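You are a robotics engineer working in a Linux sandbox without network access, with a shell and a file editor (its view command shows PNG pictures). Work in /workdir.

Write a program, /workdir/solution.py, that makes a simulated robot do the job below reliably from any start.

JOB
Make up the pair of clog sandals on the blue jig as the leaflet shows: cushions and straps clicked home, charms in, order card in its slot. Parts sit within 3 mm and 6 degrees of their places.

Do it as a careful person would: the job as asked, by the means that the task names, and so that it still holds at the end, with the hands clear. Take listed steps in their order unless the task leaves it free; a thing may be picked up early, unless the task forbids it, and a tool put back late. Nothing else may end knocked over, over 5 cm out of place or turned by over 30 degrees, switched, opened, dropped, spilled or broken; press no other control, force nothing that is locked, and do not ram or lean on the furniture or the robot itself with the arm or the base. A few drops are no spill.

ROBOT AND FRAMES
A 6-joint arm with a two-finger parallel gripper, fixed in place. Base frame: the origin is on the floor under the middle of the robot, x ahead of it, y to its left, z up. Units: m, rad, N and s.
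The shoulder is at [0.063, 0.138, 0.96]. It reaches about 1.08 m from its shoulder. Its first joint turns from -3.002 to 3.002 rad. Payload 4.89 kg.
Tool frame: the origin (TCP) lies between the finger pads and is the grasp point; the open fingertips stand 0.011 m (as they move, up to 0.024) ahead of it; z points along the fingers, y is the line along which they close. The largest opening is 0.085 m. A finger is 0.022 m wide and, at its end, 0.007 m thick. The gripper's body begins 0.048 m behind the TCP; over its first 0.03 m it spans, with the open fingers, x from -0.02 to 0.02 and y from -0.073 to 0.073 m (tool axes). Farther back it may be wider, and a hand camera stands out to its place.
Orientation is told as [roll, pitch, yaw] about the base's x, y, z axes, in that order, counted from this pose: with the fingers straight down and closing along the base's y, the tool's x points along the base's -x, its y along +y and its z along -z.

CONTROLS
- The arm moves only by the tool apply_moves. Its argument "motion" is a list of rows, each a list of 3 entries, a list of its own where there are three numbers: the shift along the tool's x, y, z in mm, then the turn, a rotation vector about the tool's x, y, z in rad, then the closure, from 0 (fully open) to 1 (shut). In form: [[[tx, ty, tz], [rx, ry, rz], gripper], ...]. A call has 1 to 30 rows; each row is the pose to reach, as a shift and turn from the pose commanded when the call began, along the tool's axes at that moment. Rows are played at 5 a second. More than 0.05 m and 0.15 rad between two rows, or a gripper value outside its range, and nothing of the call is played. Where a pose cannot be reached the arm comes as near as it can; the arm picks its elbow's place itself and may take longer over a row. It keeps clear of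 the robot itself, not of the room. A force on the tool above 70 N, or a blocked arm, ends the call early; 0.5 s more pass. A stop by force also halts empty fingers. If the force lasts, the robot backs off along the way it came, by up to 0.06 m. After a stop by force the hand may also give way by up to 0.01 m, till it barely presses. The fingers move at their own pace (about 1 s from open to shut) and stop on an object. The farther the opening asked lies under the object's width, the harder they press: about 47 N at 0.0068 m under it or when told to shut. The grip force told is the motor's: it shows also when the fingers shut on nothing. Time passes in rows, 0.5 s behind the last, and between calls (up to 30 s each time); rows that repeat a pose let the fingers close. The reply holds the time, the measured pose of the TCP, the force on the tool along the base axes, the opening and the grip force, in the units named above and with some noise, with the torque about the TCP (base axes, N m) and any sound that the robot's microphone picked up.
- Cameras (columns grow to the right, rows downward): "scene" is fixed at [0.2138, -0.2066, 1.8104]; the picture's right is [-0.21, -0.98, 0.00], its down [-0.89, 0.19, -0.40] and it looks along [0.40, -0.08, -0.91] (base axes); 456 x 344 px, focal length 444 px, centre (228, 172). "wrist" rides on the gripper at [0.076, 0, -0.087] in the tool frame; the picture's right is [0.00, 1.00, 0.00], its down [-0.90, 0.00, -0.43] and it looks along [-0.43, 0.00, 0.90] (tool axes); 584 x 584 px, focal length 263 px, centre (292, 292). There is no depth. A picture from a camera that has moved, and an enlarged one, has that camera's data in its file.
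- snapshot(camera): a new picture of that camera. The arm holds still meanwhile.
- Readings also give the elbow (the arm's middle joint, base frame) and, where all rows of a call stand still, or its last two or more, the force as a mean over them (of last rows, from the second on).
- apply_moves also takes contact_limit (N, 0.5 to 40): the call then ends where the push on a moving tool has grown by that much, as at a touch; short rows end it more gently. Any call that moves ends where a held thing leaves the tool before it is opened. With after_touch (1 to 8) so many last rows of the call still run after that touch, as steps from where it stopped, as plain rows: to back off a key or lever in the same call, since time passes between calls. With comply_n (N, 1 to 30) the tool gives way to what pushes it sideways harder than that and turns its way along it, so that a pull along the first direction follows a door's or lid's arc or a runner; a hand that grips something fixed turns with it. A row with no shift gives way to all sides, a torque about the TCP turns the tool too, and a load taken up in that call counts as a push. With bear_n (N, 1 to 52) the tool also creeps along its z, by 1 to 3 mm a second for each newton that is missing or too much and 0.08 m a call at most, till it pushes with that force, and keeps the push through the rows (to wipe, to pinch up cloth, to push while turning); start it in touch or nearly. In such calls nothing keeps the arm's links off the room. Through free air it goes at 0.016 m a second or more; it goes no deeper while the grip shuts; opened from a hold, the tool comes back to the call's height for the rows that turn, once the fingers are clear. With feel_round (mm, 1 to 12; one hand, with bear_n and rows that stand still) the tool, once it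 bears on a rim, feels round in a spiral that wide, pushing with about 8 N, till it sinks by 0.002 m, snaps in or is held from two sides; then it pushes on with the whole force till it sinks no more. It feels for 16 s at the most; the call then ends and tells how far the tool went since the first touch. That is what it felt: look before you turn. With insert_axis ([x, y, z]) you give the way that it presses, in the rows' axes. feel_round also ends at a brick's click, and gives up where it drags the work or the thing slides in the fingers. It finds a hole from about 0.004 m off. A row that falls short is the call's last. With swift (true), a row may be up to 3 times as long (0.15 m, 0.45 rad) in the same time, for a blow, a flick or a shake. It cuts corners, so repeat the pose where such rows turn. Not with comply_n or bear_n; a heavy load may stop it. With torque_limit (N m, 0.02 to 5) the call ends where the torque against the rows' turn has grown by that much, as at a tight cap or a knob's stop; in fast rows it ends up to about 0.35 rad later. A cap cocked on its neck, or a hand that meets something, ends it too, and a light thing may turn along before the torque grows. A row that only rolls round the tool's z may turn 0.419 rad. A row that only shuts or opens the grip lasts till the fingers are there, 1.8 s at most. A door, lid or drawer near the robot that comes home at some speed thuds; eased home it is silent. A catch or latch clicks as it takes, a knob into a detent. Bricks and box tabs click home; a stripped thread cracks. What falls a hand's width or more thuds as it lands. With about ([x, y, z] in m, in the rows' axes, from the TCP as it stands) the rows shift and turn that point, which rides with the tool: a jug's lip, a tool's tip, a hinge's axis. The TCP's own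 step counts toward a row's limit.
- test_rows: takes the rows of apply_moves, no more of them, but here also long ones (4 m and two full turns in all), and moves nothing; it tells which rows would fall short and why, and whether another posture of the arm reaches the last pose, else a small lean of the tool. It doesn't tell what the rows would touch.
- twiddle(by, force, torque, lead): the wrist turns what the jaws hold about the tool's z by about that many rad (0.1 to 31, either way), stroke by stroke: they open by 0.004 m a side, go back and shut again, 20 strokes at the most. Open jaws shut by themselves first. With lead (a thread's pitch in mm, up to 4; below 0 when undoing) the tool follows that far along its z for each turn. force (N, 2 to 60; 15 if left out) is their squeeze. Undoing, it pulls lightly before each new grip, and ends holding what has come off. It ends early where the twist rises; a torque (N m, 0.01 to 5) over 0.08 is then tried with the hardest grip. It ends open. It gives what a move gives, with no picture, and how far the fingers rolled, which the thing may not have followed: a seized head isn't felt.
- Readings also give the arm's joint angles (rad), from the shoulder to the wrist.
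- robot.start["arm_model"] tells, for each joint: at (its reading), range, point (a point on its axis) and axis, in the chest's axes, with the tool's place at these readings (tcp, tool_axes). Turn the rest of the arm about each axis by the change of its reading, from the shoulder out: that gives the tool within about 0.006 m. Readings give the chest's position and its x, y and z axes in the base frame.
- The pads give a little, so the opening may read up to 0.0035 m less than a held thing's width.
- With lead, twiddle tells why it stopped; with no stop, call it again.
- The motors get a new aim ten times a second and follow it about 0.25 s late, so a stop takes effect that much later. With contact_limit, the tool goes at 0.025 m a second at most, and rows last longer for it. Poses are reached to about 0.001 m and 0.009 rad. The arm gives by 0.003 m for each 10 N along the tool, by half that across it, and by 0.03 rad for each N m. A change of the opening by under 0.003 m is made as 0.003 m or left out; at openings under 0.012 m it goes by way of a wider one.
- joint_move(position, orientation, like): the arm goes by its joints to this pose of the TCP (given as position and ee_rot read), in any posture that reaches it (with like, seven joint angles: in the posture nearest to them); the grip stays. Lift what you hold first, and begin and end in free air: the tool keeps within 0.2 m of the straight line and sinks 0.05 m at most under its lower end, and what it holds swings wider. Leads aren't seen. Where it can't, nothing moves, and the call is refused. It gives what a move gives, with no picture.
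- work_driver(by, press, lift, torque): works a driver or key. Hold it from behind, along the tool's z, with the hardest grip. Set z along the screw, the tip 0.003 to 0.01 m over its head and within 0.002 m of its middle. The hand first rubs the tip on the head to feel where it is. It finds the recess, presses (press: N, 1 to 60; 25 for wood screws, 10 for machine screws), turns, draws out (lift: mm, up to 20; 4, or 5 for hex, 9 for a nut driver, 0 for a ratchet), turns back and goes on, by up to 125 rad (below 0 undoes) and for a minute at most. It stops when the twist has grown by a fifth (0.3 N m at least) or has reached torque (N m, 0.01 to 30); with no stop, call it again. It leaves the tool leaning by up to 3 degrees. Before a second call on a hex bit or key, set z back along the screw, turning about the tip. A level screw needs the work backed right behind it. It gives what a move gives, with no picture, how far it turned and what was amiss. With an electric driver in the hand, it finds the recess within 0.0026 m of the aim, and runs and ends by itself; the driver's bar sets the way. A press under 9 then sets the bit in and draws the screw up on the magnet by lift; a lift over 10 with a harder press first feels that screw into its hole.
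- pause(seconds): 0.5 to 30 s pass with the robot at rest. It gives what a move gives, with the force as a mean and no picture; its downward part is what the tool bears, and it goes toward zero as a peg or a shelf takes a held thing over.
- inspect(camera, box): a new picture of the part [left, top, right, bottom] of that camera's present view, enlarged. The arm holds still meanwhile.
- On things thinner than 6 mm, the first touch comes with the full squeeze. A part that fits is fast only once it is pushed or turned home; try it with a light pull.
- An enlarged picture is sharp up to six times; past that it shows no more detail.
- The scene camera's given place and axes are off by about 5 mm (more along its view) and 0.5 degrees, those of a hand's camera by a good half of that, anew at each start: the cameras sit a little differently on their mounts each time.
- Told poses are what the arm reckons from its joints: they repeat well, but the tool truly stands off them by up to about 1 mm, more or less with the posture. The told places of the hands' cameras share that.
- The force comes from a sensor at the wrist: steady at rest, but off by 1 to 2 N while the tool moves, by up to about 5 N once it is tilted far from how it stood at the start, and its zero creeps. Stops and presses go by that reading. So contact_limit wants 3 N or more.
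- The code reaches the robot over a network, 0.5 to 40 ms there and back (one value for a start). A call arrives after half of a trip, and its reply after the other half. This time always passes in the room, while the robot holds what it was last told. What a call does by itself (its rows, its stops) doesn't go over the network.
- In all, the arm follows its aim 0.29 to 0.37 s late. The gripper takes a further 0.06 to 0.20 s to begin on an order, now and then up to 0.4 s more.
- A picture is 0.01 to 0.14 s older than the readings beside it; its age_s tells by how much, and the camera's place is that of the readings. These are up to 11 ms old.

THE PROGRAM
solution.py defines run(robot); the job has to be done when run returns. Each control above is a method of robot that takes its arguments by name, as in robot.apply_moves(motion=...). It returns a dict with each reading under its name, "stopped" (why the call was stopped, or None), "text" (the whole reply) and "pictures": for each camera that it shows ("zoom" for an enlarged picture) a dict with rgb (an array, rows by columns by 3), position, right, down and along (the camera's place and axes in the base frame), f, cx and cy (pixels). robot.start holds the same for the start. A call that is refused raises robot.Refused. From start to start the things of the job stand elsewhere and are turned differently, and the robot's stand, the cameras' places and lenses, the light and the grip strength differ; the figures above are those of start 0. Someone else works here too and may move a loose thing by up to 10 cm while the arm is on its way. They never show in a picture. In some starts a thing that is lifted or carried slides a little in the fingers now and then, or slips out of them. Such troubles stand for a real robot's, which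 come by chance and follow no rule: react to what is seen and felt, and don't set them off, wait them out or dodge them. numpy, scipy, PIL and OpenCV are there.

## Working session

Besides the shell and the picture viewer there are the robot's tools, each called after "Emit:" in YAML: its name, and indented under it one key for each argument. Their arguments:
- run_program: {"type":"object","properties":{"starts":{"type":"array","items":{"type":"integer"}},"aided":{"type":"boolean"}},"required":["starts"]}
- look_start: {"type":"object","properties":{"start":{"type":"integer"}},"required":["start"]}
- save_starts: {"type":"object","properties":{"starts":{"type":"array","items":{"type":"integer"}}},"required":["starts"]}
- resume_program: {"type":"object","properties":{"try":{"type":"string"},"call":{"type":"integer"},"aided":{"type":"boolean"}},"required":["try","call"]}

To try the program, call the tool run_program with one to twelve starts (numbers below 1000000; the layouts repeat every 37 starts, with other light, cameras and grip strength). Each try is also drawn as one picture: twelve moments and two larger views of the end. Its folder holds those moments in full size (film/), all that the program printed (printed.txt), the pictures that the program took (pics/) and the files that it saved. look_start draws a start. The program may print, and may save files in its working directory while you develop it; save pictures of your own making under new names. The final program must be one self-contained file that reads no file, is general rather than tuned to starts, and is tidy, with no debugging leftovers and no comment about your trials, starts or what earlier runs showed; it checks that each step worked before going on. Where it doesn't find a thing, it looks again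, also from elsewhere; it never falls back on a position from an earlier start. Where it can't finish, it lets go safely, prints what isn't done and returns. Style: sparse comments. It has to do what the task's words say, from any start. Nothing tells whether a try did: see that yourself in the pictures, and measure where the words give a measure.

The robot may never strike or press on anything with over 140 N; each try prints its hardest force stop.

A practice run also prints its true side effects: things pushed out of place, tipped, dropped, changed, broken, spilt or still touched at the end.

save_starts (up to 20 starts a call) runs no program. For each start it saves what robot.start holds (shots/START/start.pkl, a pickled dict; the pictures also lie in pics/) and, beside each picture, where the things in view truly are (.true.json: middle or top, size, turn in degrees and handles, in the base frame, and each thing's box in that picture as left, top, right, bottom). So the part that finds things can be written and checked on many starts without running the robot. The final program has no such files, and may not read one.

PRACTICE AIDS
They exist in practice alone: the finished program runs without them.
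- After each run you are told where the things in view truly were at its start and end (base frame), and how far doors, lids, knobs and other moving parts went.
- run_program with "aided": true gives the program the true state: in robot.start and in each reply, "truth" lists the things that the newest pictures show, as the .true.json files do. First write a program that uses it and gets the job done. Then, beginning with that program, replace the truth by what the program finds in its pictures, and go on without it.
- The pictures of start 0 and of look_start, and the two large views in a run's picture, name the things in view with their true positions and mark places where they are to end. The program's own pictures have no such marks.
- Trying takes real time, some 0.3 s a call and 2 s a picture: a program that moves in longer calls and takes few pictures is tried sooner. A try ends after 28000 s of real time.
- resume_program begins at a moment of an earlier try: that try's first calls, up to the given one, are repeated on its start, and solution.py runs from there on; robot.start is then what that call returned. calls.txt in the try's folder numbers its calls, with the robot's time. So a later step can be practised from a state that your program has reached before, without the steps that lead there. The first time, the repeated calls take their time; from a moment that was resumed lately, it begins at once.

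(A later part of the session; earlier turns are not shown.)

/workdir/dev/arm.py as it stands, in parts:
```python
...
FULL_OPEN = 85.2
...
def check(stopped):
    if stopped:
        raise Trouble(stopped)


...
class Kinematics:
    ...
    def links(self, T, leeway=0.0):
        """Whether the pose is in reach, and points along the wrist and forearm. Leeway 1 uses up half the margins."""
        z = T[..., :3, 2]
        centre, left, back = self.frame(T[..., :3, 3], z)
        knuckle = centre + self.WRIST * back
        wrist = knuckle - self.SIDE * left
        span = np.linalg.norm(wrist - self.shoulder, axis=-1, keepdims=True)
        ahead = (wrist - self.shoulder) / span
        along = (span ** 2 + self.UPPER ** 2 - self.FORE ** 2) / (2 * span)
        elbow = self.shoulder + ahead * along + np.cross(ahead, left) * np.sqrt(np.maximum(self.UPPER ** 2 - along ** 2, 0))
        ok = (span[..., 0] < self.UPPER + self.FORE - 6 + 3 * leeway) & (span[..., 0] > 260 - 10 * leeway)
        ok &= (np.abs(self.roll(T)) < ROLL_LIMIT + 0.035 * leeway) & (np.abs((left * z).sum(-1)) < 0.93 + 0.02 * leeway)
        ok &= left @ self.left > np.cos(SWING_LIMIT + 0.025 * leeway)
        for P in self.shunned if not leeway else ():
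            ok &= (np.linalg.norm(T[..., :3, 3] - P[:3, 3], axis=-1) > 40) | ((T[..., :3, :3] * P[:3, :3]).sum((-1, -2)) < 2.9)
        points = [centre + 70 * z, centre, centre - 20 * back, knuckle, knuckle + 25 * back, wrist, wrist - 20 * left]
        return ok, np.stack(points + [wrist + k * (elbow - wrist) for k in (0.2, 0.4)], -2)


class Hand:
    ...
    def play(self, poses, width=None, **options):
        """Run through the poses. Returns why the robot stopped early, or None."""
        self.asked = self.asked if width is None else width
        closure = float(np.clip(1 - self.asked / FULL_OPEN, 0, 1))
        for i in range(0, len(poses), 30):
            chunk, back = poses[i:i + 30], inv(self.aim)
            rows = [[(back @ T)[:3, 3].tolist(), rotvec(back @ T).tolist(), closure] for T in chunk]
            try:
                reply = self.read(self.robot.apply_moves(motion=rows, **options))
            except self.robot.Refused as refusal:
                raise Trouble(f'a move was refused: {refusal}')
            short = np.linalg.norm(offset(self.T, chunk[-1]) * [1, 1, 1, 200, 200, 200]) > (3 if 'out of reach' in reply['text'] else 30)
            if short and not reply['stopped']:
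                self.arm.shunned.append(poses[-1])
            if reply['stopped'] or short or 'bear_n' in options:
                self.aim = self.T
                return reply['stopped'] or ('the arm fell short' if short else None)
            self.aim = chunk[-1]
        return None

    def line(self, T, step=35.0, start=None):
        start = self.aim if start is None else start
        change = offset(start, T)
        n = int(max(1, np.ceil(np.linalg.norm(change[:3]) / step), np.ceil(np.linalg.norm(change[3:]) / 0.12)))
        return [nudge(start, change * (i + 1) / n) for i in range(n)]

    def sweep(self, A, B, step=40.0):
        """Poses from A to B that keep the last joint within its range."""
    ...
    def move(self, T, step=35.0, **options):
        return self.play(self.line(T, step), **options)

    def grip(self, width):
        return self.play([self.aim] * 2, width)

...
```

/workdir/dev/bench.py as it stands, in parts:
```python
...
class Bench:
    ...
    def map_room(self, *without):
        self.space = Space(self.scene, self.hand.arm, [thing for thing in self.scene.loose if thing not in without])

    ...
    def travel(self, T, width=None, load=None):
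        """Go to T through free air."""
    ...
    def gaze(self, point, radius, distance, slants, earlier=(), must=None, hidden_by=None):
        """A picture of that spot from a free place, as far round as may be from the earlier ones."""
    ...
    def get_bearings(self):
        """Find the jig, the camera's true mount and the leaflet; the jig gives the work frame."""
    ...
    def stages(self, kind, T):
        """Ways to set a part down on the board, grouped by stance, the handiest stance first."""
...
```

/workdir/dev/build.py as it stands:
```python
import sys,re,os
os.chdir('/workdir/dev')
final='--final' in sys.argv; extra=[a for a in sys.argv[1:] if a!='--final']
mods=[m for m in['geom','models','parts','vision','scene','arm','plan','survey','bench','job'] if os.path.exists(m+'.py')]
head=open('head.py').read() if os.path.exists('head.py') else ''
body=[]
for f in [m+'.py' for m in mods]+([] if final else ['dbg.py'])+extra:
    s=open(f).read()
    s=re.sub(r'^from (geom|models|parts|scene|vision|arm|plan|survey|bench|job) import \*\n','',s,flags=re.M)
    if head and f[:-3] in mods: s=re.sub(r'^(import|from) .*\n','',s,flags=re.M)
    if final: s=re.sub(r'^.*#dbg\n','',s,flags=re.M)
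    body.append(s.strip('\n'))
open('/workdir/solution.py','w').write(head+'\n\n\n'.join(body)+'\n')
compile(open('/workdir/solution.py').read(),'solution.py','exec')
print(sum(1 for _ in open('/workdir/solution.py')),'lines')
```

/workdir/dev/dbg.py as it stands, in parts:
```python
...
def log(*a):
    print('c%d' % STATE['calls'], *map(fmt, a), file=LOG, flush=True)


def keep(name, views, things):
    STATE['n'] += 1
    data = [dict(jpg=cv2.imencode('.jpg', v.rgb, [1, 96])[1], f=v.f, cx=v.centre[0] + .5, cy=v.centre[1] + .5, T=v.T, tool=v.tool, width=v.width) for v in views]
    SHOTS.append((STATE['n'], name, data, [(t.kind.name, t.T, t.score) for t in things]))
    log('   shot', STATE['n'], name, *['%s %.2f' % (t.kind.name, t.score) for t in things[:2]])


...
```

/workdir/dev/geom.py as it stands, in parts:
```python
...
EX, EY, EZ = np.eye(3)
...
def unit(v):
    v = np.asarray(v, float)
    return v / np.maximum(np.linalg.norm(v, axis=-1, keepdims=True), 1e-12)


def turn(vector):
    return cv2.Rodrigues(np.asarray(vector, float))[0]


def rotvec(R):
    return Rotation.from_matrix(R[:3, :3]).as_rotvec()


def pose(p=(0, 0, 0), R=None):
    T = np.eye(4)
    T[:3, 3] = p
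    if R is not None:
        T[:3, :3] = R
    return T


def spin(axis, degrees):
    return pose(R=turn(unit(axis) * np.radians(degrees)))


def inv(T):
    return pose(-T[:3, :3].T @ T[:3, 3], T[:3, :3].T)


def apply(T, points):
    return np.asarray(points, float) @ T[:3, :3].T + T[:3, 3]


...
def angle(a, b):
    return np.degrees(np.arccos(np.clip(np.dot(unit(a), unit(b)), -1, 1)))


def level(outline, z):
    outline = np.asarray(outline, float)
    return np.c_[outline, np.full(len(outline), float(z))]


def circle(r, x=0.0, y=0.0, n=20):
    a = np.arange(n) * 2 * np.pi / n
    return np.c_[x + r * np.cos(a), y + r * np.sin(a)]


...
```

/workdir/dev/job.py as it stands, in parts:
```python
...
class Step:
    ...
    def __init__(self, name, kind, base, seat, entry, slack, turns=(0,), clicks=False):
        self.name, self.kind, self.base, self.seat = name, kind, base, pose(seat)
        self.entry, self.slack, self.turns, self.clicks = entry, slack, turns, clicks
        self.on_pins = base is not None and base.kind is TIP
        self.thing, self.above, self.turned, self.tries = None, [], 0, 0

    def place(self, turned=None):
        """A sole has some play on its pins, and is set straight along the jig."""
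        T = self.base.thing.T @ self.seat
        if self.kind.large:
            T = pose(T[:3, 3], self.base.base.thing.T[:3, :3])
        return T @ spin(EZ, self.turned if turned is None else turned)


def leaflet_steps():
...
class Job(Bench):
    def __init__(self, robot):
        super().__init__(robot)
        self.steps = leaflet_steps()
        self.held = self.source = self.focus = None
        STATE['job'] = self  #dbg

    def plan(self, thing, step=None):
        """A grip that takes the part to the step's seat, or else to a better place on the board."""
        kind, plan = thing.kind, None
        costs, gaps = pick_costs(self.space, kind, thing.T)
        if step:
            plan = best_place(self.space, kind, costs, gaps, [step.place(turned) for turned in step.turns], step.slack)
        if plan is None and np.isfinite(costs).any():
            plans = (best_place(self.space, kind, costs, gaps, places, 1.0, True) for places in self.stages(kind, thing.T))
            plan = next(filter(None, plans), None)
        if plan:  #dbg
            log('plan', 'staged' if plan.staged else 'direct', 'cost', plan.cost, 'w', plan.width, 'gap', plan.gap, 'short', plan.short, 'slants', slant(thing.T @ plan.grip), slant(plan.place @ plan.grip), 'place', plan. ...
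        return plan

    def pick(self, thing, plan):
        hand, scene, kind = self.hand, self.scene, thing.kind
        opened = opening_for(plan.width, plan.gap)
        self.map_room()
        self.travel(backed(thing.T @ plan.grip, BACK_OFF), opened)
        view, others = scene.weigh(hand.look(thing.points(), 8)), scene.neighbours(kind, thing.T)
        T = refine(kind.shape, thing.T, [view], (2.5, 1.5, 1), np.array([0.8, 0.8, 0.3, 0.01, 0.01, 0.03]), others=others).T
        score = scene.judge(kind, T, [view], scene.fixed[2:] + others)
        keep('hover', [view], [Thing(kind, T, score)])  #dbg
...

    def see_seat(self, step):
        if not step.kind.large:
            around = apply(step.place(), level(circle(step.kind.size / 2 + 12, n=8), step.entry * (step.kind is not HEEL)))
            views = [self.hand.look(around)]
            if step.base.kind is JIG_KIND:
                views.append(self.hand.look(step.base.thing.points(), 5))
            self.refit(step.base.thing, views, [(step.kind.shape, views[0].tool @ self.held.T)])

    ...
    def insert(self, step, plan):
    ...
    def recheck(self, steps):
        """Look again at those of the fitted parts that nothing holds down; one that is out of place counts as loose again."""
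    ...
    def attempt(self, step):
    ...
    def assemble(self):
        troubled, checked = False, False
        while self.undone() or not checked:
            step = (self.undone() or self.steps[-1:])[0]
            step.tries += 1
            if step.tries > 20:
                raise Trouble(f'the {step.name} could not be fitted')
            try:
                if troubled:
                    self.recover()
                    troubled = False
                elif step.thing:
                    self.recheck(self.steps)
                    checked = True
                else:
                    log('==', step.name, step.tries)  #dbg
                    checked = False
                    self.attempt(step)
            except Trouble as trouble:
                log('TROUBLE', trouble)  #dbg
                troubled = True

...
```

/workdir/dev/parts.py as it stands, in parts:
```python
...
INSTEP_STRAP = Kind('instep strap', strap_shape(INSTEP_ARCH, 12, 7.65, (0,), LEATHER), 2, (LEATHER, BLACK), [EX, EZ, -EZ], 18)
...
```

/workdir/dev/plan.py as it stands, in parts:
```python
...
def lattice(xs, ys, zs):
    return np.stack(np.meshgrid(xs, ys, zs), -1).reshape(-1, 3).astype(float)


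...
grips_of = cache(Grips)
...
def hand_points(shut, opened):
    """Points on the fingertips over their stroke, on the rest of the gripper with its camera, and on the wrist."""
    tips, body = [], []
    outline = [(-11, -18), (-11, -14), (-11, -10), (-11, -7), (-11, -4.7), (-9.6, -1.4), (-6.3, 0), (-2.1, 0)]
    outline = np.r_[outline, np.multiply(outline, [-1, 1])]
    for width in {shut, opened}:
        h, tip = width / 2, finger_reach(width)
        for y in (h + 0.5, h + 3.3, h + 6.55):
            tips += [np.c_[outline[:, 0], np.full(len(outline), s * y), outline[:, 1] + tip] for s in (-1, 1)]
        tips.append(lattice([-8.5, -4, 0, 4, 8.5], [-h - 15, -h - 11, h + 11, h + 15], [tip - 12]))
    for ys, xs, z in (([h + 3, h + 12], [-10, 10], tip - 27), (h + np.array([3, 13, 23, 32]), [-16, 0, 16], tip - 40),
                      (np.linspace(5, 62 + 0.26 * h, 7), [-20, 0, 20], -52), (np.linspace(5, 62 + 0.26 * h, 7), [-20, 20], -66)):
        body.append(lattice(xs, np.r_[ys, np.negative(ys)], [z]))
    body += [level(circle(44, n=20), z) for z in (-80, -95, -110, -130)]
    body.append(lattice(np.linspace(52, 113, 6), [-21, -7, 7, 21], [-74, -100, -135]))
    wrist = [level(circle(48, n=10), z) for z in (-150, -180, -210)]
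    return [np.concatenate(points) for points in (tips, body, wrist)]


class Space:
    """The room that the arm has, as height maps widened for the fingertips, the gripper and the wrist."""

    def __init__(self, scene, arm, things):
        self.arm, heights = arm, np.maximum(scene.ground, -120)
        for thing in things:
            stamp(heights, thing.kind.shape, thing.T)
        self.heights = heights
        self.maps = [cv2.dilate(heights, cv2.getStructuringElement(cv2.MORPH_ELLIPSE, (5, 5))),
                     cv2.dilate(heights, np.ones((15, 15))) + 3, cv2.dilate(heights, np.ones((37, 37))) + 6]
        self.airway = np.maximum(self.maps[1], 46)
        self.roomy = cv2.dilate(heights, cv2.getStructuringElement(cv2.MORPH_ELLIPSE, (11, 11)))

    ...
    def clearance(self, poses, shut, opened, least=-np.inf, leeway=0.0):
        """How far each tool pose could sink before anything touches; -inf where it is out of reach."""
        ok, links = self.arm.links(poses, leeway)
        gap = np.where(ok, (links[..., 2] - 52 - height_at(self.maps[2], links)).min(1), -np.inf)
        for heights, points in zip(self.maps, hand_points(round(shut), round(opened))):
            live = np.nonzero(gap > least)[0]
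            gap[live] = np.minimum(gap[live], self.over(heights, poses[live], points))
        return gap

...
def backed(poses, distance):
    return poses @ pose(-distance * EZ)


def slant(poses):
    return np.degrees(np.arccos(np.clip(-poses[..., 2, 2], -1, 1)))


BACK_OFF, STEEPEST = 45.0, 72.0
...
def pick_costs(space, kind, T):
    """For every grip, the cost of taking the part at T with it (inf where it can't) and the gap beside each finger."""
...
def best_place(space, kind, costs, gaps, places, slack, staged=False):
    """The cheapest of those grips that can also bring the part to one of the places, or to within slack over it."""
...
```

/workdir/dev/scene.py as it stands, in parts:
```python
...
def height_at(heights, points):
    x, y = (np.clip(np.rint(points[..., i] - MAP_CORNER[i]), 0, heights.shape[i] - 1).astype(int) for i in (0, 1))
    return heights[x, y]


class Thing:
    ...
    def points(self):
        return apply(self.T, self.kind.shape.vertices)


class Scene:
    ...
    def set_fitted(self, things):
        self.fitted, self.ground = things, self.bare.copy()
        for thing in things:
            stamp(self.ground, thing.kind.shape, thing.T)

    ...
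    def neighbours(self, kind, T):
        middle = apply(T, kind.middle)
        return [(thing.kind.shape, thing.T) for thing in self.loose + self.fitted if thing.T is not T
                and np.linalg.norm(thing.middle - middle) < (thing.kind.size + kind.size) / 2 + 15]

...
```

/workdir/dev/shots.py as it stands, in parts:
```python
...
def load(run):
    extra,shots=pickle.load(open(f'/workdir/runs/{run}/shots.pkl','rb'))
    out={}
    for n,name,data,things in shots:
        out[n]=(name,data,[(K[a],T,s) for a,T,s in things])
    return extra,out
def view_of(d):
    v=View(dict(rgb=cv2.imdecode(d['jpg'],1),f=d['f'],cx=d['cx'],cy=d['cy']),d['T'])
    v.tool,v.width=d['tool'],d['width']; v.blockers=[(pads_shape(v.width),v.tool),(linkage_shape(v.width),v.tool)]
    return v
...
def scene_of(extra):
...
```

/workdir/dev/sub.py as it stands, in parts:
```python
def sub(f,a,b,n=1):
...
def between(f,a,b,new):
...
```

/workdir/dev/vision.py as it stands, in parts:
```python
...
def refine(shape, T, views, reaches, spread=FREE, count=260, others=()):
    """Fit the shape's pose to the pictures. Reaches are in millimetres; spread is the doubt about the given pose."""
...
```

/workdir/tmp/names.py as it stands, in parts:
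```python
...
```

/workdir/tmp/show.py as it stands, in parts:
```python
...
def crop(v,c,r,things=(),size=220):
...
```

```bash
cd /workdir && grep "refit\|==" runs/018_start18/log.txt | grep -v shot | sed -n '1,60p' | cut -c1-120 | awk 'NR>12 && NR<48'; cat > tmp/dbg3.py <<'E'
import sys; sys.path.insert(0,'/workdir/dev')
from shots import *
np.set_printoptions(precision=0,suppress=True)
e,S=load('018_start18'); print(e['leaflet'][:3,3], rotvec(e['leaflet'])*57.3)
for n in S:
    if S[n][0] in('survey',):
        for k,T,s in S[n][2]: print(n,k.name,apply(T,k.middle),round(angle(T[:3,2],EZ)))
E
python3 tmp/dbg3.py;  grep "examined daisy\|examined stud" runs/018_start18/log.txt | cut -c1-140
```

```text
c118 refit heel 0.84 0.92 [-0.4 0.2] -0.19 -> [-99.1 -55.5] 0.26
c119 refit heel tip 0.80 0.40 [0.2 -0.1] 0.20 -> [-98.5 -55.7] 0.65
c119 == left sole 1
c131 == left sole 3
c149 refit left sole 0.79 0.95 [-0.2 -0.3] 0.19 -> [-98.3 56.0] 0.18
c149 == right sole 1
c169 refit right sole 0.77 0.96 [-0.2 -0.1] 0.31 -> [-98.7 -55.9] 0.30
c169 == left cushion 1
c182 refit left sole 0.64 0.23 [-0.1 0.1] 0.04 -> [-98.4 56.1] 0.23
c190 refit cushion 0.69 1.00 [1.0 -0.2] -0.12 -> [-97.4 55.9] 0.11
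c199 == right cushion 1
c215 == right cushion 3
c228 refit right sole 0.58 0.22 [-0.0 -0.2] 0.00 -> [-98.8 -56.1] 0.31
c234 refit cushion 0.70 1.00 [0.8 -0.5] -0.07 -> [-98.0 -56.5] 0.24
c241 == left toe strap 1
c254 refit left sole 0.68 0.04 [0.0 0.4] 0.04 -> [-98.3 56.5] 0.27
c264 refit left sole 0.64 0.03 [0.0 0.3] 0.03 -> [-98.3 56.8] 0.30
c272 refit toe strap 0.35 0.66 [0.4 -0.7] 0.12 -> [62.9 53.4] -179.60
c276 refit left sole 0.65 0.32 [2.4 0.1] -0.29 -> [-95.9 56.9] 0.01
c285 == right toe strap 1
c297 refit right sole 0.55 0.36 [0.5 1.2] -0.07 -> [-98.2 -54.9] 0.23
c306 refit right sole 0.58 0.34 [0.5 0.2] -0.06 -> [-97.7 -54.7] 0.17
c315 refit toe strap 0.84 0.51 [0.7 -0.9] 0.07 -> [63.7 -51.7] 0.24
c322 == left instep strap 1
c336 == left instep strap 2
c350 == left instep strap 3
c362 refit left sole 0.71 0.23 [-0.0 0.5] 0.02 -> [-96.0 57.4] 0.03
c374 refit left sole 0.71 0.22 [-0.1 0.1] -0.02 -> [-96.0 57.5] 0.01
c384 refit instep strap 0.78 0.51 [0.1 -0.2] -0.04 -> [16.8 60.6] -0.03
c393 == right instep strap 1
c407 == right instep strap 2
c419 refit right sole 0.87 0.25 [0.8 0.7] -0.09 -> [-96.9 -54.0] 0.08
c426 refit instep strap 0.75 0.51 [-0.0 -0.8] -0.08 -> [15.8 -57.9] 0.00
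c433 == left daisy 1 1
c447 refit toe strap 0.98 0.29 [-0.2 1.7] 0.69 -> [65.2 54.2] 179.62
[211. -62.  -0.] [ 0.  0. -4.]
1 left sole [-30. 200.  20.] 0
1 right sole [ -30. -199.   20.] 0
1 toe strap [ 63. 330.  15.] 90
1 toe strap [  54. -312.   21.] 0
1 heel tip [-133.  355.   23.] 0
1 heel tip [-162. -311.   23.] 0
1 cushion [-96. 425.   4.] 0
1 cushion [-127. -431.    4.] 5
1 heel [ -15. -455.    5.] 12
1 heel [-40. 305.   8.] 0
1 instep strap [ 37. 459.   6.] 97
1 instep strap [ 182. -349.    9.] 83
1 order card [ 146. -200.   25.] 3
1 daisy [132. 436.  10.] 0
1 daisy [179. 238.  10.] 0
1 daisy [ 103. -302.   10.] 0
1 stud [ -61. -385.   11.] 0
1 stud [157. 363.   9.] 6
1 daisy [ 190. -444.    1.] 0
164 order card [ 148. -202.   25.] 2
c439 examined daisy 0.83 [180.8 239.5 1.8]r[-15.1 -37.1 -16.0] tilt 39.96 moved [-3.2 4.8 -0.5]
c460 examined daisy 0.83 [105.0 -301.8 1.2]r[0.2 -0.1 39.2] tilt 0.22 moved [1.5 0.1 1.1]
c482 examined daisy 0.76 [189.3 -444.2 -7.8]r[0.2 0.1 57.8] tilt 0.23 moved [-0.1 -0.0 1.1]
c505 examined daisy 0.77 [139.3 435.9 1.1]r[0.1 -0.7 35.5] tilt 0.71 moved [7.4 -0.3 1.0]
c527 examined stud 0.85 [162.4 362.9 22.3]r[-81.6 -160.4 0.1] tilt 179.96 moved [5.2 -0.4 3.1]
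c544 examined stud 0.91 [-151.9 -296.4 10.1]r[-66.7 -70.8 -67.5] tilt 89.80 moved [1.0 0.9 -0.0]
c565 examined stud 0.95 [-60.7 -383.2 1.2]r[0.2 0.0 65.6] tilt 0.17 moved [0.7 1.5 1.1]
```

```bash
cd /workdir && python3 - <<'E'
import json,glob
for f in glob.glob('shots/18/**/*.true.json',recursive=True):
    d=json.load(open(f)); d=d if isinstance(d,list) else d.get('things')
    for t in d:
        if 'daisy' in t['name']: print(f[-22:],t['centre'],t.get('tilt'),t.get('yaw'))
from PIL import Image
f=sorted(glob.glob('runs/019_start0/pics/*scene.png')); print(f)
im=Image.open(f[-2]).convert('RGB').crop((60,20,330,220)).resize((1080,800),Image.LANCZOS); im.save('tmp/a.png')
E
```

```text
cs/000_wrist.true.json [1.037, -0.074, 0.759] 0 -144.0
cs/000_wrist.true.json [0.931, -0.247, 0.759] 0 -150.0
cs/000_wrist.true.json [0.496, -0.577, 0.759] 0 176.0
cs/000_scene.true.json [1.037, -0.074, 0.759] 0 -144.0
cs/000_scene.true.json [0.931, -0.247, 0.759] 0 -150.0
cs/000_scene.true.json [0.496, -0.577, 0.759] 0 176.0
['runs/019_start0/pics/000_scene.png', 'runs/019_start0/pics/054_scene.png', 'runs/019_start0/pics/131_scene.png']
```

View /workdir/tmp/a.png

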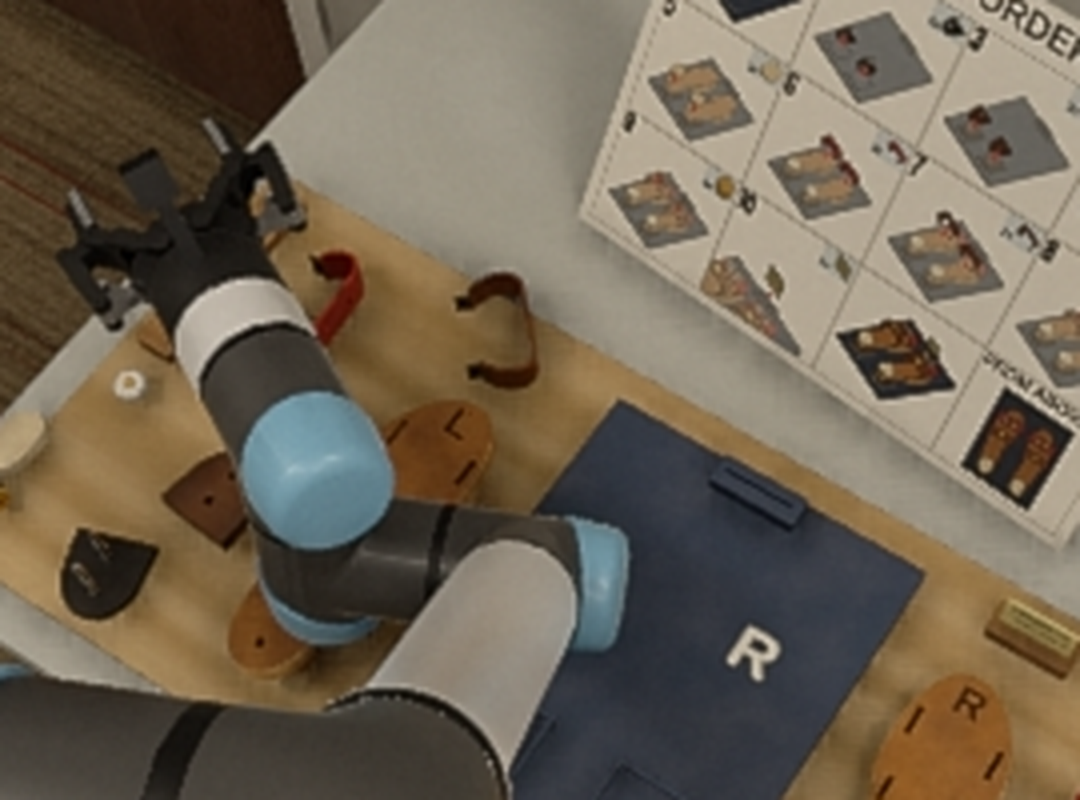

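```bash
cd /workdir && cat > dev/ex5.py <<'E'
def run(robot):
    job = Job(robot)
    job.get_bearings()
    hand = job.hand
    d = unit([-0.75, 0.66, 0])
    first = True
    for roll in (0, 35, -35):
        for s in (60, 68, 74, 80, 85, 90, 95) if roll == 0 else (74, 82, 90):
            z = d * np.sin(np.radians(s)) - EZ * np.cos(np.radians(s))
            y = unit(np.cross(z, EZ))
            R = np.c_[np.cross(y, z), y, z]
            if R[2, 0] < 0:
                R = R @ turn(EZ * np.pi)
            R = R @ turn(EZ * np.radians(roll))
            T = pose([-45, 75, 110], R)
            if first:
                up = pose(120 * EZ) @ T
                print(hand.arm.links(T), hand.play(hand.sweep(hand.aim, up) + [up], 0))
                first = False
            hand.move(T, 20)
            hand.move(pose(-25 * EZ) @ T, 10, contact_limit=4)
            for k in range(9):
                s_ = hand.move(pose(-8 * EZ) @ hand.aim, 2, contact_limit=4)
                if s_ or 'leant' in hand.reply['text']:
                    break
            h = hand.T[2, 3] - 14.7
            pts = hand_points(0, 0)
            print(roll, s, 'h %.1f' % h, 'model', ['%.1f' % -(p @ hand.T[2, :3]).min() for p in pts], 'leant' in hand.reply['text'], bool(s_), hand.force.round(1), hand.reply['moment'])
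            hand.move(pose((110 - hand.aim[2, 3]) * EZ) @ hand.aim, 10)
E
python3 dev/build.py ex5.py
```

```text
2115 lines
```

Emit:
run_program:
  starts: [0]
  aided: true

```text
start 0: the program ran to its end; ended at 181 s after 119 calls; force stops 0; side effects: none; picture: runs/020_start0/film.png
truly, at the start (base frame, m): pinned heel tip middle [0.769, 0.044, 0.771], turned -27.0 degrees; clog heel middle [0.812, -0.041, 0.757], turned 130.0 degrees; left clog sole middle [0.757, -0.127, 0.769], turned -45.0 degrees; daisy charm middle [0.904, 0.01, 0.759], turned -153.0 degrees; daisy charm middle [0.853, -0.11, 0.759], turned -14.0 degrees; stud charm middle [0.839, 0.106, 0.759], turned -138.0 degrees; pinned heel tip middle [0.329, -0.414, 0.771], turned -45.0 degrees; clog heel middle [0.392, -0.477, 0.757], turned -45.0 degrees; right clog sole middle [0.484, -0.414, 0.769], turned -45.0 degrees; daisy charm middle [0.29, -0.506, 0.759], turned 131.0 degrees; daisy charm middle [0.571, -0.593, 0.759], turned 121.0 degrees; stud charm middle [0.321, -0.633, 0.749], turned -23.0 degrees; order card middle [0.598, -0.535, 0.774], turned -135.0 degrees; heel cushion middle [0.882, 0.093, 0.752], turned 134.0 degrees; heel cushion middle [0.334, -0.551, 0.753], turned 161.0 degrees; toe strap middle [0.942, -0.119, 0.764], turned -125.0 degrees
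truly, at the end (base frame, m): pinned heel tip middle [0.769, 0.044, 0.771], turned -27.0 degrees; clog heel middle [0.812, -0.041, 0.757], turned 130.0 degrees; left clog sole middle [0.757, -0.127, 0.769], turned -45.0 degrees; daisy charm middle [0.904, 0.01, 0.759], turned -153.0 degrees; daisy charm middle [0.853, -0.111, 0.759], turned -14.0 degrees; stud charm middle [0.839, 0.106, 0.759], turned -138.0 degrees; pinned heel tip middle [0.329, -0.414, 0.771], turned -45.0 degrees; clog heel middle [0.392, -0.477, 0.757], turned -45.0 degrees; daisy charm middle [0.29, -0.506, 0.759], turned 131.0 degrees; daisy charm middle [0.571, -0.593, 0.759], turned 121.0 degrees; stud charm middle [0.321, -0.633, 0.749], turned -23.0 degrees; heel cushion middle [0.883, 0.093, 0.752], turned 134.0 degrees; heel cushion middle [0.334, -0.551, 0.753], turned 161.0 degrees; toe strap middle [0.942, -0.119, 0.764], turned -125.0 degrees; toe strap middle [0.455, -0.55, 0.769], turned -45.0 degrees; instep strap middle [0.895, -0.239, 0.761], turned -68.0 degrees
(np.True_, array([[  66.82355998,  -23.40473278,  196.        ],
       [ 112.33314834,  -63.45317054,  231.        ],
       [ 124.57268734,  -63.36798643,  215.1827174 ],
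       [  51.13545335,  -63.87909112,  310.08641298],
       [  35.8360296 ,  -63.98557126,  329.85801623],
       [  52.06803708, -197.87584588,  310.08641298],
       [  52.20722868, -217.87536152,  310.08641298],
       [ -17.26322276, -198.35837402,  346.68564216],
       [ -86.59448259, -198.84090216,  383.28487134]])) None
0 60 h 21.3 model ['19.6', '7.2', '-33.2'] False True [ 1.  -0.1  1.8] [0.01, -0.02, 0.0]
0 68 h 19.0 model ['17.4', '10.8', '-11.7'] False True [0.6 0.1 1.8] [-0.01, -0.05, -0.01]
0 74 h 27.4 model ['16.0', '19.7', '3.8'] False True [ 1.1 -0.4  1.6] [-0.1, -0.06, 0.02]
0 80 h 37.7 model ['14.2', '29.6', '21.5'] False True [ 0.6 -0.4  0.8] [0.01, -0.09, -0.03]
0 85 h 45.2 model ['12.7', '36.7', '34.5'] False True [ 0.7 -0.   2. ] [-0.18, -0.1, -0.01]
0 90 h 52.8 model ['11.0', '43.9', '47.8'] False True [ 0.2 -0.4  1.8] [-0.17, -0.1, -0.1]
0 95 h 62.3 model ['10.5', '54.5', '65.0'] False True [ 0.6 -0.5  3. ] [-0.29, -0.07, -0.02]
35 74 h 28.4 model ['18.2', '36.0', '6.2'] False True [0.8 0.1 1.7] [-0.09, -0.03, 0.06]
35 82 h 39.9 model ['17.2', '44.1', '26.0'] False True [0.7 0.4 1.3] [-0.06, -0.05, 0.07]
35 90 h 52.8 model ['15.5', '52.4', '49.0'] False True [ 0.5 -0.4  1.8] [-0.14, -0.1, -0.06]
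-35 74 h 27.1 model ['18.3', '35.6', '4.4'] False True [0.5 0.5 1.5] [-0.06, -0.07, 0.05]
-35 82 h 40.3 model ['17.1', '44.2', '26.6'] False True [ 0.2 -0.1  2.4] [-0.12, -0.08, -0.01]
-35 90 h 52.9 model ['15.5', '52.1', '48.6'] False True [ 0.8 -0.9  0.8] [-0.02, -0.07, -0.09]
```

```bash
cd /workdir && for d in runs/01[78]_start*; do echo "$(basename $d) $(grep 'refit jig' $d/log.txt | grep -v shot | tail -1 | cut -d' ' -f4-) | $(grep 'AUDIT.*sole' $d/log.txt | cut -d' ' -f5-9 | tr '\n' ' ')"; done; sed -n '/^c169 /,/^c241 /p' runs/018_start18/log.txt | grep -v shot | cut -c1-140 | grep -v "examined\|plan\|hover" | head -70
```

```text
017_start0 0.83 0.66 [0.5 0.2] 0.03 -> [0.5 0.2] 0.03 | [-0.3 0.6 -0.6] yaw -0.06 [-1.9 -1.7 -0.6] yaw -0.06 
017_start1 0.85 0.62 [0.4 -0.3] -0.06 -> [0.4 -0.3] -0.06 | [0.9 1.2 -0.1] yaw -1.01 [-1.1 -0.4 -0.1] yaw 0.99 
017_start10 0.84 0.66 [0.2 0.1] 0.03 -> [0.2 0.1] 0.03 | [-0.7 -0.1 -0.5] yaw -1.04 [-0.1 -0.2 -0.5] yaw -0.04 
017_start11 0.83 0.63 [0.3 -0.1] -0.02 -> [0.3 -0.1] -0.02 | [0.5 1.0 0.5] yaw 0.04 [-0.1 0.9 0.5] yaw 1.04 
017_start2 0.81 0.62 [0.4 -0.1] -0.04 -> [0.4 -0.1] -0.04 | [-0.6 0.4 0.2] yaw -0.00 [0.2 0.2 0.2] yaw -0.00 
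017_start3 0.83 0.63 [0.3 -0.1] -0.05 -> [0.3 -0.1] -0.05 | [0.3 1.6 -0.5] yaw -0.01 [0.3 -0.7 -0.5] yaw -0.01 
017_start4 0.81 0.62 [0.5 0.1] -0.03 -> [0.5 0.1] -0.03 | [1.2 0.6 0.1] yaw -0.11 [0.4 -0.9 0.1] yaw -0.11 
017_start5 0.77 0.62 [0.7 -0.1] 0.03 -> [0.7 -0.1] 0.03 | [-0.3 0.9 -0.3] yaw -0.90 [-0.2 0.1 -0.3] yaw 0.10 
017_start6 0.84 0.62 [0.1 -0.2] -0.01 -> [0.1 -0.2] -0.01 | [-0.1 2.0 -0.1] yaw -0.03 [-0.1 -0.2 -0.1] yaw -0.03 
017_start7 0.83 0.93 [0.0 -0.1] -0.00 -> [0.0 -0.1] -0.00 | [7.0 129.8 -14.9] yaw 4.97 [-19.4 -144.6 -14.9] yaw -0.03 
017_start8 0.82 0.62 [0.3 -0.6] -0.03 -> [0.3 -0.6] -0.03 | [-0.9 2.4 0.4] yaw -1.00 [0.6 0.2 0.4] yaw -0.00 
017_start9 0.83 0.62 [0.1 0.1] 0.01 -> [0.1 0.1] 0.01 | [-0.6 0.1 -0.5] yaw -1.07 [-0.0 -1.4 -0.5] yaw 0.93 
018_start0 0.81 0.62 [0.6 0.2] 0.05 -> [0.6 0.2] 0.05 | [-0.5 -0.7 -0.7] yaw -0.04 [-0.7 -0.5 -0.7] yaw -0.04 
018_start10 0.86 0.66 [0.1 0.4] -0.02 -> [0.1 0.4] -0.02 | [-0.5 1.3 -0.5] yaw -0.10 [-0.7 -1.4 -0.5] yaw -0.10 
018_start12 0.82 0.62 [0.1 0.3] -0.00 -> [0.1 0.3] -0.00 | [-0.7 0.2 0.1] yaw -0.07 [0.6 -1.0 0.1] yaw -0.07 
018_start13 0.78 0.61 [0.4 -0.0] -0.03 -> [0.4 -0.0] -0.03 | [-1.5 1.7 -0.4] yaw -0.02 [-0.1 -0.9 -0.4] yaw -0.02 
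018_start14 0.82 0.62 [0.2 1.1] -0.02 -> [0.2 1.1] -0.02 | [0.2 0.2 0.7] yaw -0.98 [0.3 -1.0 0.7] yaw 1.02 
018_start15 0.84 0.67 [0.5 -0.1] -0.00 -> [0.5 -0.1] -0.00 | [0.9 1.5 -0.2] yaw 0.04 [-0.5 0.3 -0.2] yaw 1.04 
018_start16 0.83 0.66 [0.4 0.1] 0.04 -> [0.4 0.1] 0.04 | [-0.3 1.1 -0.3] yaw 0.02 [-0.3 5.5 -0.3] yaw 5.02 
018_start17 0.85 0.62 [0.2 -0.0] -0.12 -> [0.2 -0.0] -0.12 | [0.2 1.2 -0.4] yaw -0.04 [0.3 -0.0 -0.4] yaw -0.04 
018_start18 0.53 0.66 [1.2 1.1] -0.46 -> [1.2 1.1] -0.46 | [2.3 1.8 0.5] yaw -1.10 [2.2 -0.2 0.5] yaw -0.10 
018_start19 0.82 0.62 [0.2 -0.2] -0.04 -> [0.2 -0.2] -0.04 | [-0.1 0.6 -0.1] yaw -0.01 [0.7 -1.3 -0.1] yaw -0.01 
018_start42 0.80 0.63 [0.5 -0.2] -0.03 -> [0.5 -0.2] -0.03 | [1.5 1.0 0.8] yaw -0.04 [0.1 -0.2 0.8] yaw -0.04 
018_start44 0.86 0.66 [0.1 -0.5] -0.01 -> [0.1 -0.5] -0.01 | [-0.7 0.4 0.0] yaw -0.02 [-0.7 0.6 0.0] yaw -0.02 
c169 refit right sole 0.77 0.96 [-0.2 -0.1] 0.31 -> [-98.7 -55.9] 0.30
c169 == left cushion 1
c178 gripped 39.20 of 41.80 force 12.20 [0.2 -0.9 1.3] None [-0.2 -0.2 0.6]
c181 in hand 0.71 0.71 [-0.7 0.2 1.0] [-0.5 1.2 -0.2]
c182 refit left sole 0.64 0.23 [-0.1 0.1] 0.04 -> [-98.4 56.1] 0.23
c186    landed 2 [-0.0 0.0 -0.2] [0.0 -0.0 -0.0]
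c187    lowered [0.4 0.2 1.1] short 0 [-0.4 -0.8 -1.3] stopped in row 6: the force on the tool changed by as much a
c190 refit cushion 0.69 1.00 [1.0 -0.2] -0.12 -> [-97.4 55.9] 0.11
c193    touch 1.19
c194    press [-0.2 0.1 1.1] [-1.1 0.0 6.6] 0
c195    press [0.0 0.1 0.9] [-1.1 0.4 13.4] 0
c196    press [0.2 0.1 0.7] [-2.6 0.4 20.6] 0
c197    press [0.0 0.4 0.7] [-0.8 -0.6 24.3] 0
c198    press [-0.0 0.3 -0.3] [-2.9 -0.6 29.4] 1
c199 == right cushion 1
c207 gripped 36.80 of 41.80 force 0.00 [-0.1 -0.2 5.6] None [0.4 -0.1 3.9]
c209 TROUBLE the fingers did not get hold of the cushion
c215 missing []
c215 == right cushion 3
c224 gripped 39.20 of 41.80 force 12.20 [0.7 -1.1 -0.1] None [0.7 -0.1 0.3]
c227 in hand 0.64 0.64 [-0.5 0.1 0.8] [-0.4 0.7 -0.0]
c228 refit right sole 0.58 0.22 [-0.0 -0.2] 0.00 -> [-98.8 -56.1] 0.31
c230    landed 0 [0.1 0.0 -0.3] [-0.2 0.0 -0.1]
c231    lowered [0.5 0.0 1.9] short 0 [0.1 -0.4 2.2] stopped in row 6: the force on the tool changed by as much a
c234 refit cushion 0.70 1.00 [0.8 -0.5] -0.07 -> [-98.0 -56.5] 0.24
c237    touch 1.49
c238    press [-0.1 -0.4 1.3] [-0.4 0.1 6.8] 0
c239    press [0.3 -0.5 1.1] [-2.3 -0.4 14.1] 0
c240    press [-0.1 -0.3 0.1] [-2.0 -1.0 19.3] 1
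c241 == left toe strap 1
```

```bash
cd /workdir/dev && cat sub.py && cat > e1.py <<'E'
from sub import *
sub('arm.py', """        points = [centre + 70 * z, centre, centre - 20 * back, knuckle, knuckle + 25 * back, wrist, wrist - 20 * left]
        return ok, np.stack(points + [wrist + k * (elbow - wrist) for k in (0.2, 0.4)], -2)
""", """        chain = [centre + 85 * z, centre, knuckle, wrist, wrist + 0.4 * (elbow - wrist)]
        return ok, np.stack([a + k * (b - a) for a, b in zip(chain, chain[1:]) for k in (0, 1 / 3, 2 / 3)] + chain[-1:], -2)
""")
sub('arm.py', """            if short and not reply['stopped']:
                self.arm.shunned.append(poses[-1])
            if reply['stopped'] or short or 'bear_n' in options:
                self.aim = self.T
                return reply['stopped'] or ('the arm fell short' if short else None)
""", """            amiss = 'the arm touched something' if 'leant on' in reply['text'] else 'the arm fell short' if short else None
            if amiss and not reply['stopped']:
                self.arm.shunned.append(poses[-1])
            if reply['stopped'] or amiss or 'bear_n' in options:
                self.aim = self.T
                return reply['stopped'] or amiss
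""")
sub('plan.py', '''    """Points on the fingertips over their stroke, on the rest of the gripper with its camera, and on the wrist."""''',
 '''    """Points on the fingertips over their stroke, and on the rest of the gripper with its camera."""''')
sub('plan.py', """    body += [level(circle(44, n=20), z) for z in (-80, -95, -110, -130)]
""", """    body += [level(circle(53, n=24), z) for z in (-82, -97, -112, -127)]
""")
sub('plan.py', """    wrist = [level(circle(48, n=10), z) for z in (-150, -180, -210)]
    return [np.concatenate(points) for points in (tips, body, wrist)]
""", """    return np.concatenate(tips), np.concatenate(body)
""")
sub('plan.py', """                     cv2.dilate(heights, np.ones((15, 15))) + 3, cv2.dilate(heights, np.ones((37, 37))) + 6]
""", """                     cv2.dilate(heights, np.ones((15, 15))) + 3]
        self.arm_floor = np.maximum(cv2.dilate(heights, np.ones((49, 49))) + 64, cv2.dilate(heights, np.ones((91, 91))) + 48)
""")
sub('plan.py', "(links[..., 2] - 52 - height_at(self.maps[2], links)).min(1)", "(links[..., 2] - height_at(self.arm_floor, links)).min(1)")
sub('plan.py', "as height maps widened for the fingertips, the gripper and the wrist.", "as height maps widened for the fingertips, the gripper and the arm's links.")

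between('job.py', "    def plan(self, thing, step=None):", "    def pick(self", '''    def plan(self, thing, step=None):
        """A grip that takes the part to the step's seat, or else to a better place on the board."""
        kind, space = thing.kind, self.space
        seats = [step.place(turned) for turned in step.turns] if step else []
        costs, gaps = pick_costs(space, kind, thing.T)
        plan = best_place(space, kind, costs, gaps, seats, step.slack) if step else None
        for places in self.stages(kind, thing.T) if plan is None and np.isfinite(costs).any() else ():
            plans = sorted(filter(None, (best_place(space, kind, costs, gaps, [place], 1.0, True) for place in places)), key=lambda p: p.cost)
            if plans:
                onward = (p for p in plans if best_place(space, kind, *pick_costs(space, kind, p.place), seats, step.slack))
                plan = next(onward, plans[step.tries % len(plans) // 2]) if step else plans[0]
                break
        if plan:  #dbg
            log('plan', 'staged' if plan.staged else 'direct', 'cost', plan.cost, 'w', plan.width, 'gap', plan.gap, 'short', plan.short, 'slants', slant(thing.T @ plan.grip), slant(plan.place @ plan.grip), 'place', plan.place)  #dbg
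        return plan

''')
E
python3 e1.py; rm e1.py; cat > ../tmp/dbg4.py <<'E'
import sys,time; sys.path.insert(0,'/workdir/dev')
from shots import *
import job as J, builtins
J.log=lambda *a: print(*a)
np.set_printoptions(precision=1,suppress=True)
for run,kind,T in (('018_start15',INSTEP_STRAP,pose([129,182.1,12.9],turn(np.radians([-115,-22.5,-115.3])))),('018_start15',INSTEP_STRAP,pose([-94.3,-299,12],turn(-EY*np.pi/2))),('018_start44',INSTEP_STRAP,pose([99.4,433,9.5],turn(np.radians([-74.6,-75.1,-64.9]))))):
    e,S=load(run); sc=scene_of(e)
    class K0(Kinematics):
        def __init__(s,e): s.shoulder=e['shoulder']; s.left=e['base'][:3,1]; s.shunned=[]
    j=Job.__new__(Job); j.scene=sc; j.hand=type('H',(),{})(); j.hand.arm=K0(e); j.steps=leaflet_steps()
    for st in j.steps[:10]: st.thing=Thing(st.kind,st.place())
    sc.set_fitted([st.thing for st in j.steps[:10]])
    t=time.time(); j.map_room(); print('map',time.time()-t)
    for k in range(2):
        t=time.time(); p=j.plan(Thing(kind,T),j.steps[10]); print(time.time()-t); T=p.place
        if not p.staged: break
E
OMP_NUM_THREADS=1 python3 ../tmp/dbg4.py
```

```text
def sub(f,a,b,n=1):
    f='/workdir/dev/'+f; s=open(f).read(); assert a in s,(f,a); open(f,'w').write(s.replace(a,b) if n==0 else s.replace(a,b,n))
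def between(f,a,b,new):
    f='/workdir/dev/'+f; s=open(f).read(); i=s.index(a); j=s.index(b,i+1) if b else len(s); open(f,'w').write(s[:i]+new+s[j:])
map 0.053411006927490234
plan staged cost 0.6644767330369467 w 82.0 gap 6.0 short 0.0 slants 0.14714146472373202 0.0 place [[  -0.    -1.    -0.  -119. ]
 [  -0.     0.    -1.  -274.3]
 [   1.    -0.    -0.    12. ]
 [   0.     0.     0.     1. ]]
1.8535523414611816
plan direct cost 2.3508794598510887 w 82.0 gap 6.0 short 0.0 slants 37.50000000000075 52.499999999999986 place [[ 1.   0.   0.  14.2]
 [ 0.   1.   0.  59.6]
 [ 0.   0.   1.  27. ]
 [ 0.   0.   0.   1. ]]
0.08986282348632812
map 0.03474998474121094
plan staged cost 0.6899908172635445 w 82.0 gap 6.0 short 0.0 slants 0.0 0.0 place [[   0.    -1.    -0.  -119. ]
 [   0.     0.    -1.  -274.3]
 [   1.     0.     0.    12. ]
 [   0.     0.     0.     1. ]]
0.974642276763916
plan direct cost 2.350879459851073 w 82.0 gap 6.0 short 0.0 slants 37.50000000000002 52.499999999999986 place [[ 1.   0.   0.  14.2]
 [ 0.   1.   0.  59.6]
 [ 0.   0.   1.  27. ]
 [ 0.   0.   0.   1. ]]
0.08754658699035645
map 0.03271675109863281
plan staged cost 0.7110338967540754 w 82.0 gap 6.0 short 0.0 slants 0.32328052485587916 7.4999999999999645 place [[  -0.    -0.5   -0.9  -97.6]
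 [  -0.     0.9   -0.5 -286.6]
 [   1.     0.    -0.    12. ]
 [   0.     0.     0.     1. ]]
0.6667764186859131
plan direct cost 3.092344568567078 w 82.0 gap 6.0 short 0.46681566658741924 slants 30.000000000000043 59.99999999999997 place [[ 1.   0.   0.  14.2]
 [ 0.   1.   0.  59.6]
 [ 0.   0.   1.  27. ]
 [ 0.   0.   0.   1. ]]
0.08237791061401367
```

```bash
cd /workdir/dev && cat > e1.py <<'E'
from sub import *
between('job.py', "        for places in self.stages(kind, thing.T) if plan", "        if plan:  #dbg", '''
        def whole_cost(first):
            second = step and best_place(space, kind, *pick_costs(space, kind, first.place), seats, step.slack)
            return first.cost + (second.cost if second else 10 + 1.5 * self.dice.random())

        for places in self.stages(kind, thing.T) if plan is None and np.isfinite(costs).any() else ():
            plan = min(filter(None, (best_place(space, kind, costs, gaps, [place], 1.0, True) for place in places)), key=whole_cost, default=None)
            if plan:
                break
''')
sub('job.py', "        self.held = self.source = self.focus = None\n", "        self.held = self.source = self.focus = None\n        self.dice = np.random.default_rng(0)\n")
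sub('job.py', "    def see_seat(self, step):", '''    def trace(self, step, view):
        """Find the jig or a sole anew. If it has moved, so has all that stands on it."""
        thing, before = step.thing, step.thing.T
        moves = [spin(EZ, a) for a in range(-6, 7, 2)] if step.base else map(pose, lattice(range(-8, 9, 4), range(-8, 9, 4), [0]))
        others, spread = self.scene.neighbours(thing.kind, before), np.array([3, 3, 0.01, 1e-4, 1e-4, 0.03])
        fits = (refine(thing.kind.shape, before @ move, [view], (4, 2.5, 1.5, 1), spread, 400, others) for move in moves)
        fit = max(fits, key=lambda fit: fit.score)
        moved = np.linalg.norm(apply(fit.T, thing.kind.shape.vertices) - thing.points(), axis=1).max()
        log('trace', step.name, fit.score, fit.seen, 'moved', moved, '->', fit.T[:2, 3], rotvec(fit.T)[2] * 57.3)  #dbg
        keep('trace', [view], [Thing(thing.kind, fit.T, fit.score)])  #dbg
        if fit.score > 0.55 and moved > 1.3:
            for other in [self.jig] + self.steps:
                if other.thing and other.stands_on(step):
                    other.thing.T = fit.T @ inv(before) @ other.thing.T
            self.scene.set_fitted(self.scene.fitted)

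    def straighten(self, step):
        """Turn a sole back in line by closing the fingers on its waist."""
        hand, grips, opened = self.hand, grips_of(step.kind), FULL_OPEN - 8
        poses = pose(step.thing.T[:3, 3], self.jig.thing.T[:3, :3]) @ grips.poses
        cost = grips.costs + slant(poses) / 15 + np.abs(hand.arm.roll(poses)) / 10
        cost[self.space.clearance(poses, opened, opened) < 4] = np.inf
        if np.isfinite(cost.min()):
            self.travel(backed(poses[cost.argmin()], BACK_OFF), opened)
            stopped = hand.move(poses[cost.argmin()], 5, contact_limit=5) or hand.grip(grips.widths[0] - 5)
            log('straightened', stopped, hand.width, hand.force)  #dbg
            hand.grip(opened)
            check(hand.move(backed(hand.aim, BACK_OFF), 10))

    def see_work(self):
        """The jig lies loose and the soles have play on it: see where they stand now, and keep the soles in line."""
        soles = [step for step in self.steps if step.kind.large and step.thing]
        for _ in range(3):
            view = self.gaze(apply(self.jig.thing.T, 20 * EZ), 175, 330, (10, 20, 0), must=130)
            for step in [self.jig] + soles:
                self.trace(step, view)
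            self.map_room()
            askew = [step for step in soles if angle(step.thing.T[:3, 0], self.jig.thing.T[:3, 0]) > 1.2 and step.nudges < 3]
            if not askew:
                break
            askew[0].nudges += 1
            self.straighten(askew[0])

    def see_seat(self, step):''')
sub('job.py', "self.thing, self.above, self.turned, self.tries = None, [], 0, 0\n", """self.thing, self.above, self.turned, self.tries, self.nudges = None, [], 0, 0, 0

    def stands_on(self, other):
        return self is other or (self.base is not None and self.base.stands_on(other))
""")
sub('job.py', "        self.steps = leaflet_steps()\n", "        self.steps = leaflet_steps()\n        self.jig = self.steps[0].base\n")
sub('job.py', """                elif step.thing:
                    self.recheck(self.steps)
""", """                elif step.thing:
                    self.see_work()
                    self.recheck(self.steps)
""")
sub('job.py', """                    checked = False
                    self.attempt(step)
""", """                    checked = False
                    self.see_work()
                    self.attempt(step)
""")
E
python3 e1.py; rm e1.py; cat > ../tmp/dbg5.py <<'E'
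import sys,time; sys.path.insert(0,'/workdir/dev')
from shots import *
import job as J
from dbgfmt import fmt
J.log=lambda *a: print(*map(fmt,a)); J.keep=lambda *a:0
for run in ('018_start16','018_start18','018_start0','018_start14','017_start8'):
    e,S=load(run); sc=scene_of(e)
    j=Job.__new__(Job); j.scene=sc; j.steps=leaflet_steps(); j.jig=j.steps[0].base
    n=9 if '16' in run else 21
    for st in j.steps[:n]: st.thing=Thing(st.kind,st.place())
    sc.set_fitted([st.thing for st in j.steps[:n]])
    v=view_of(S[max(S)][1][0]); print(run,v.T[:3,3].round())
    t=time.time()
    for st in (j.jig,j.steps[4],j.steps[5]): j.trace(st,v)
    print(time.time()-t)
E
sed -n '/^def fmt/,/^def log/p' dbg.py | head -n -1 | sed '1i from geom import *' > dbgfmt.py; OMP_NUM_THREADS=1 python3 ../tmp/dbg5.py
```

```text
018_start16 [-75.  -1. 345.]
trace jig 0.83 0.66 moved 0.53 -> [0.4 0.2] 0.05
trace left sole 0.75 0.69 moved 0.55 -> [-98.8 56.2] 0.16
trace right sole 0.78 0.91 moved 16.24 -> [-98.0 -56.5] 4.56
1.211364507675171
018_start18 [-76.  -3. 346.]
trace jig 0.86 0.56 moved 5.96 -> [4.3 1.1] -0.54
trace left sole 0.82 0.56 moved 1.56 -> [-95.1 59.0] -0.56
trace right sole 0.77 0.55 moved 3.27 -> [-96.1 -54.5] 0.33
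2.2076711654663086
018_start0 [-75.  -2. 345.]
trace jig 0.81 0.62 moved 0.76 -> [0.6 0.2] 0.05
trace left sole 0.79 0.52 moved 1.55 -> [-98.2 55.7] -0.24
trace right sole 0.70 0.52 moved 1.44 -> [-99.0 -55.6] 0.17
2.2698798179626465
018_start14 [-74.   1. 349.]
trace jig 0.82 0.63 moved 1.19 -> [0.2 1.1] -0.02
trace left sole 0.72 0.54 moved 2.84 -> [-98.8 58.5] -1.16
trace right sole 0.69 0.53 moved 2.34 -> [-99.2 -55.6] 0.42
2.1521785259246826
017_start8 [-76.  -0. 351.]
trace jig 0.82 0.62 moved 0.73 -> [0.3 -0.5] -0.04
trace left sole 0.77 0.56 moved 2.22 -> [-99.5 57.9] -0.67
trace right sole 0.77 0.54 moved 0.64 -> [-98.2 -56.8] 0.14
2.1847410202026367
```

```bash
cd /workdir && python3 dev/build.py && python3 tmp/names.py
```

```text
2141 lines
undefined set()
unused set() set()
```

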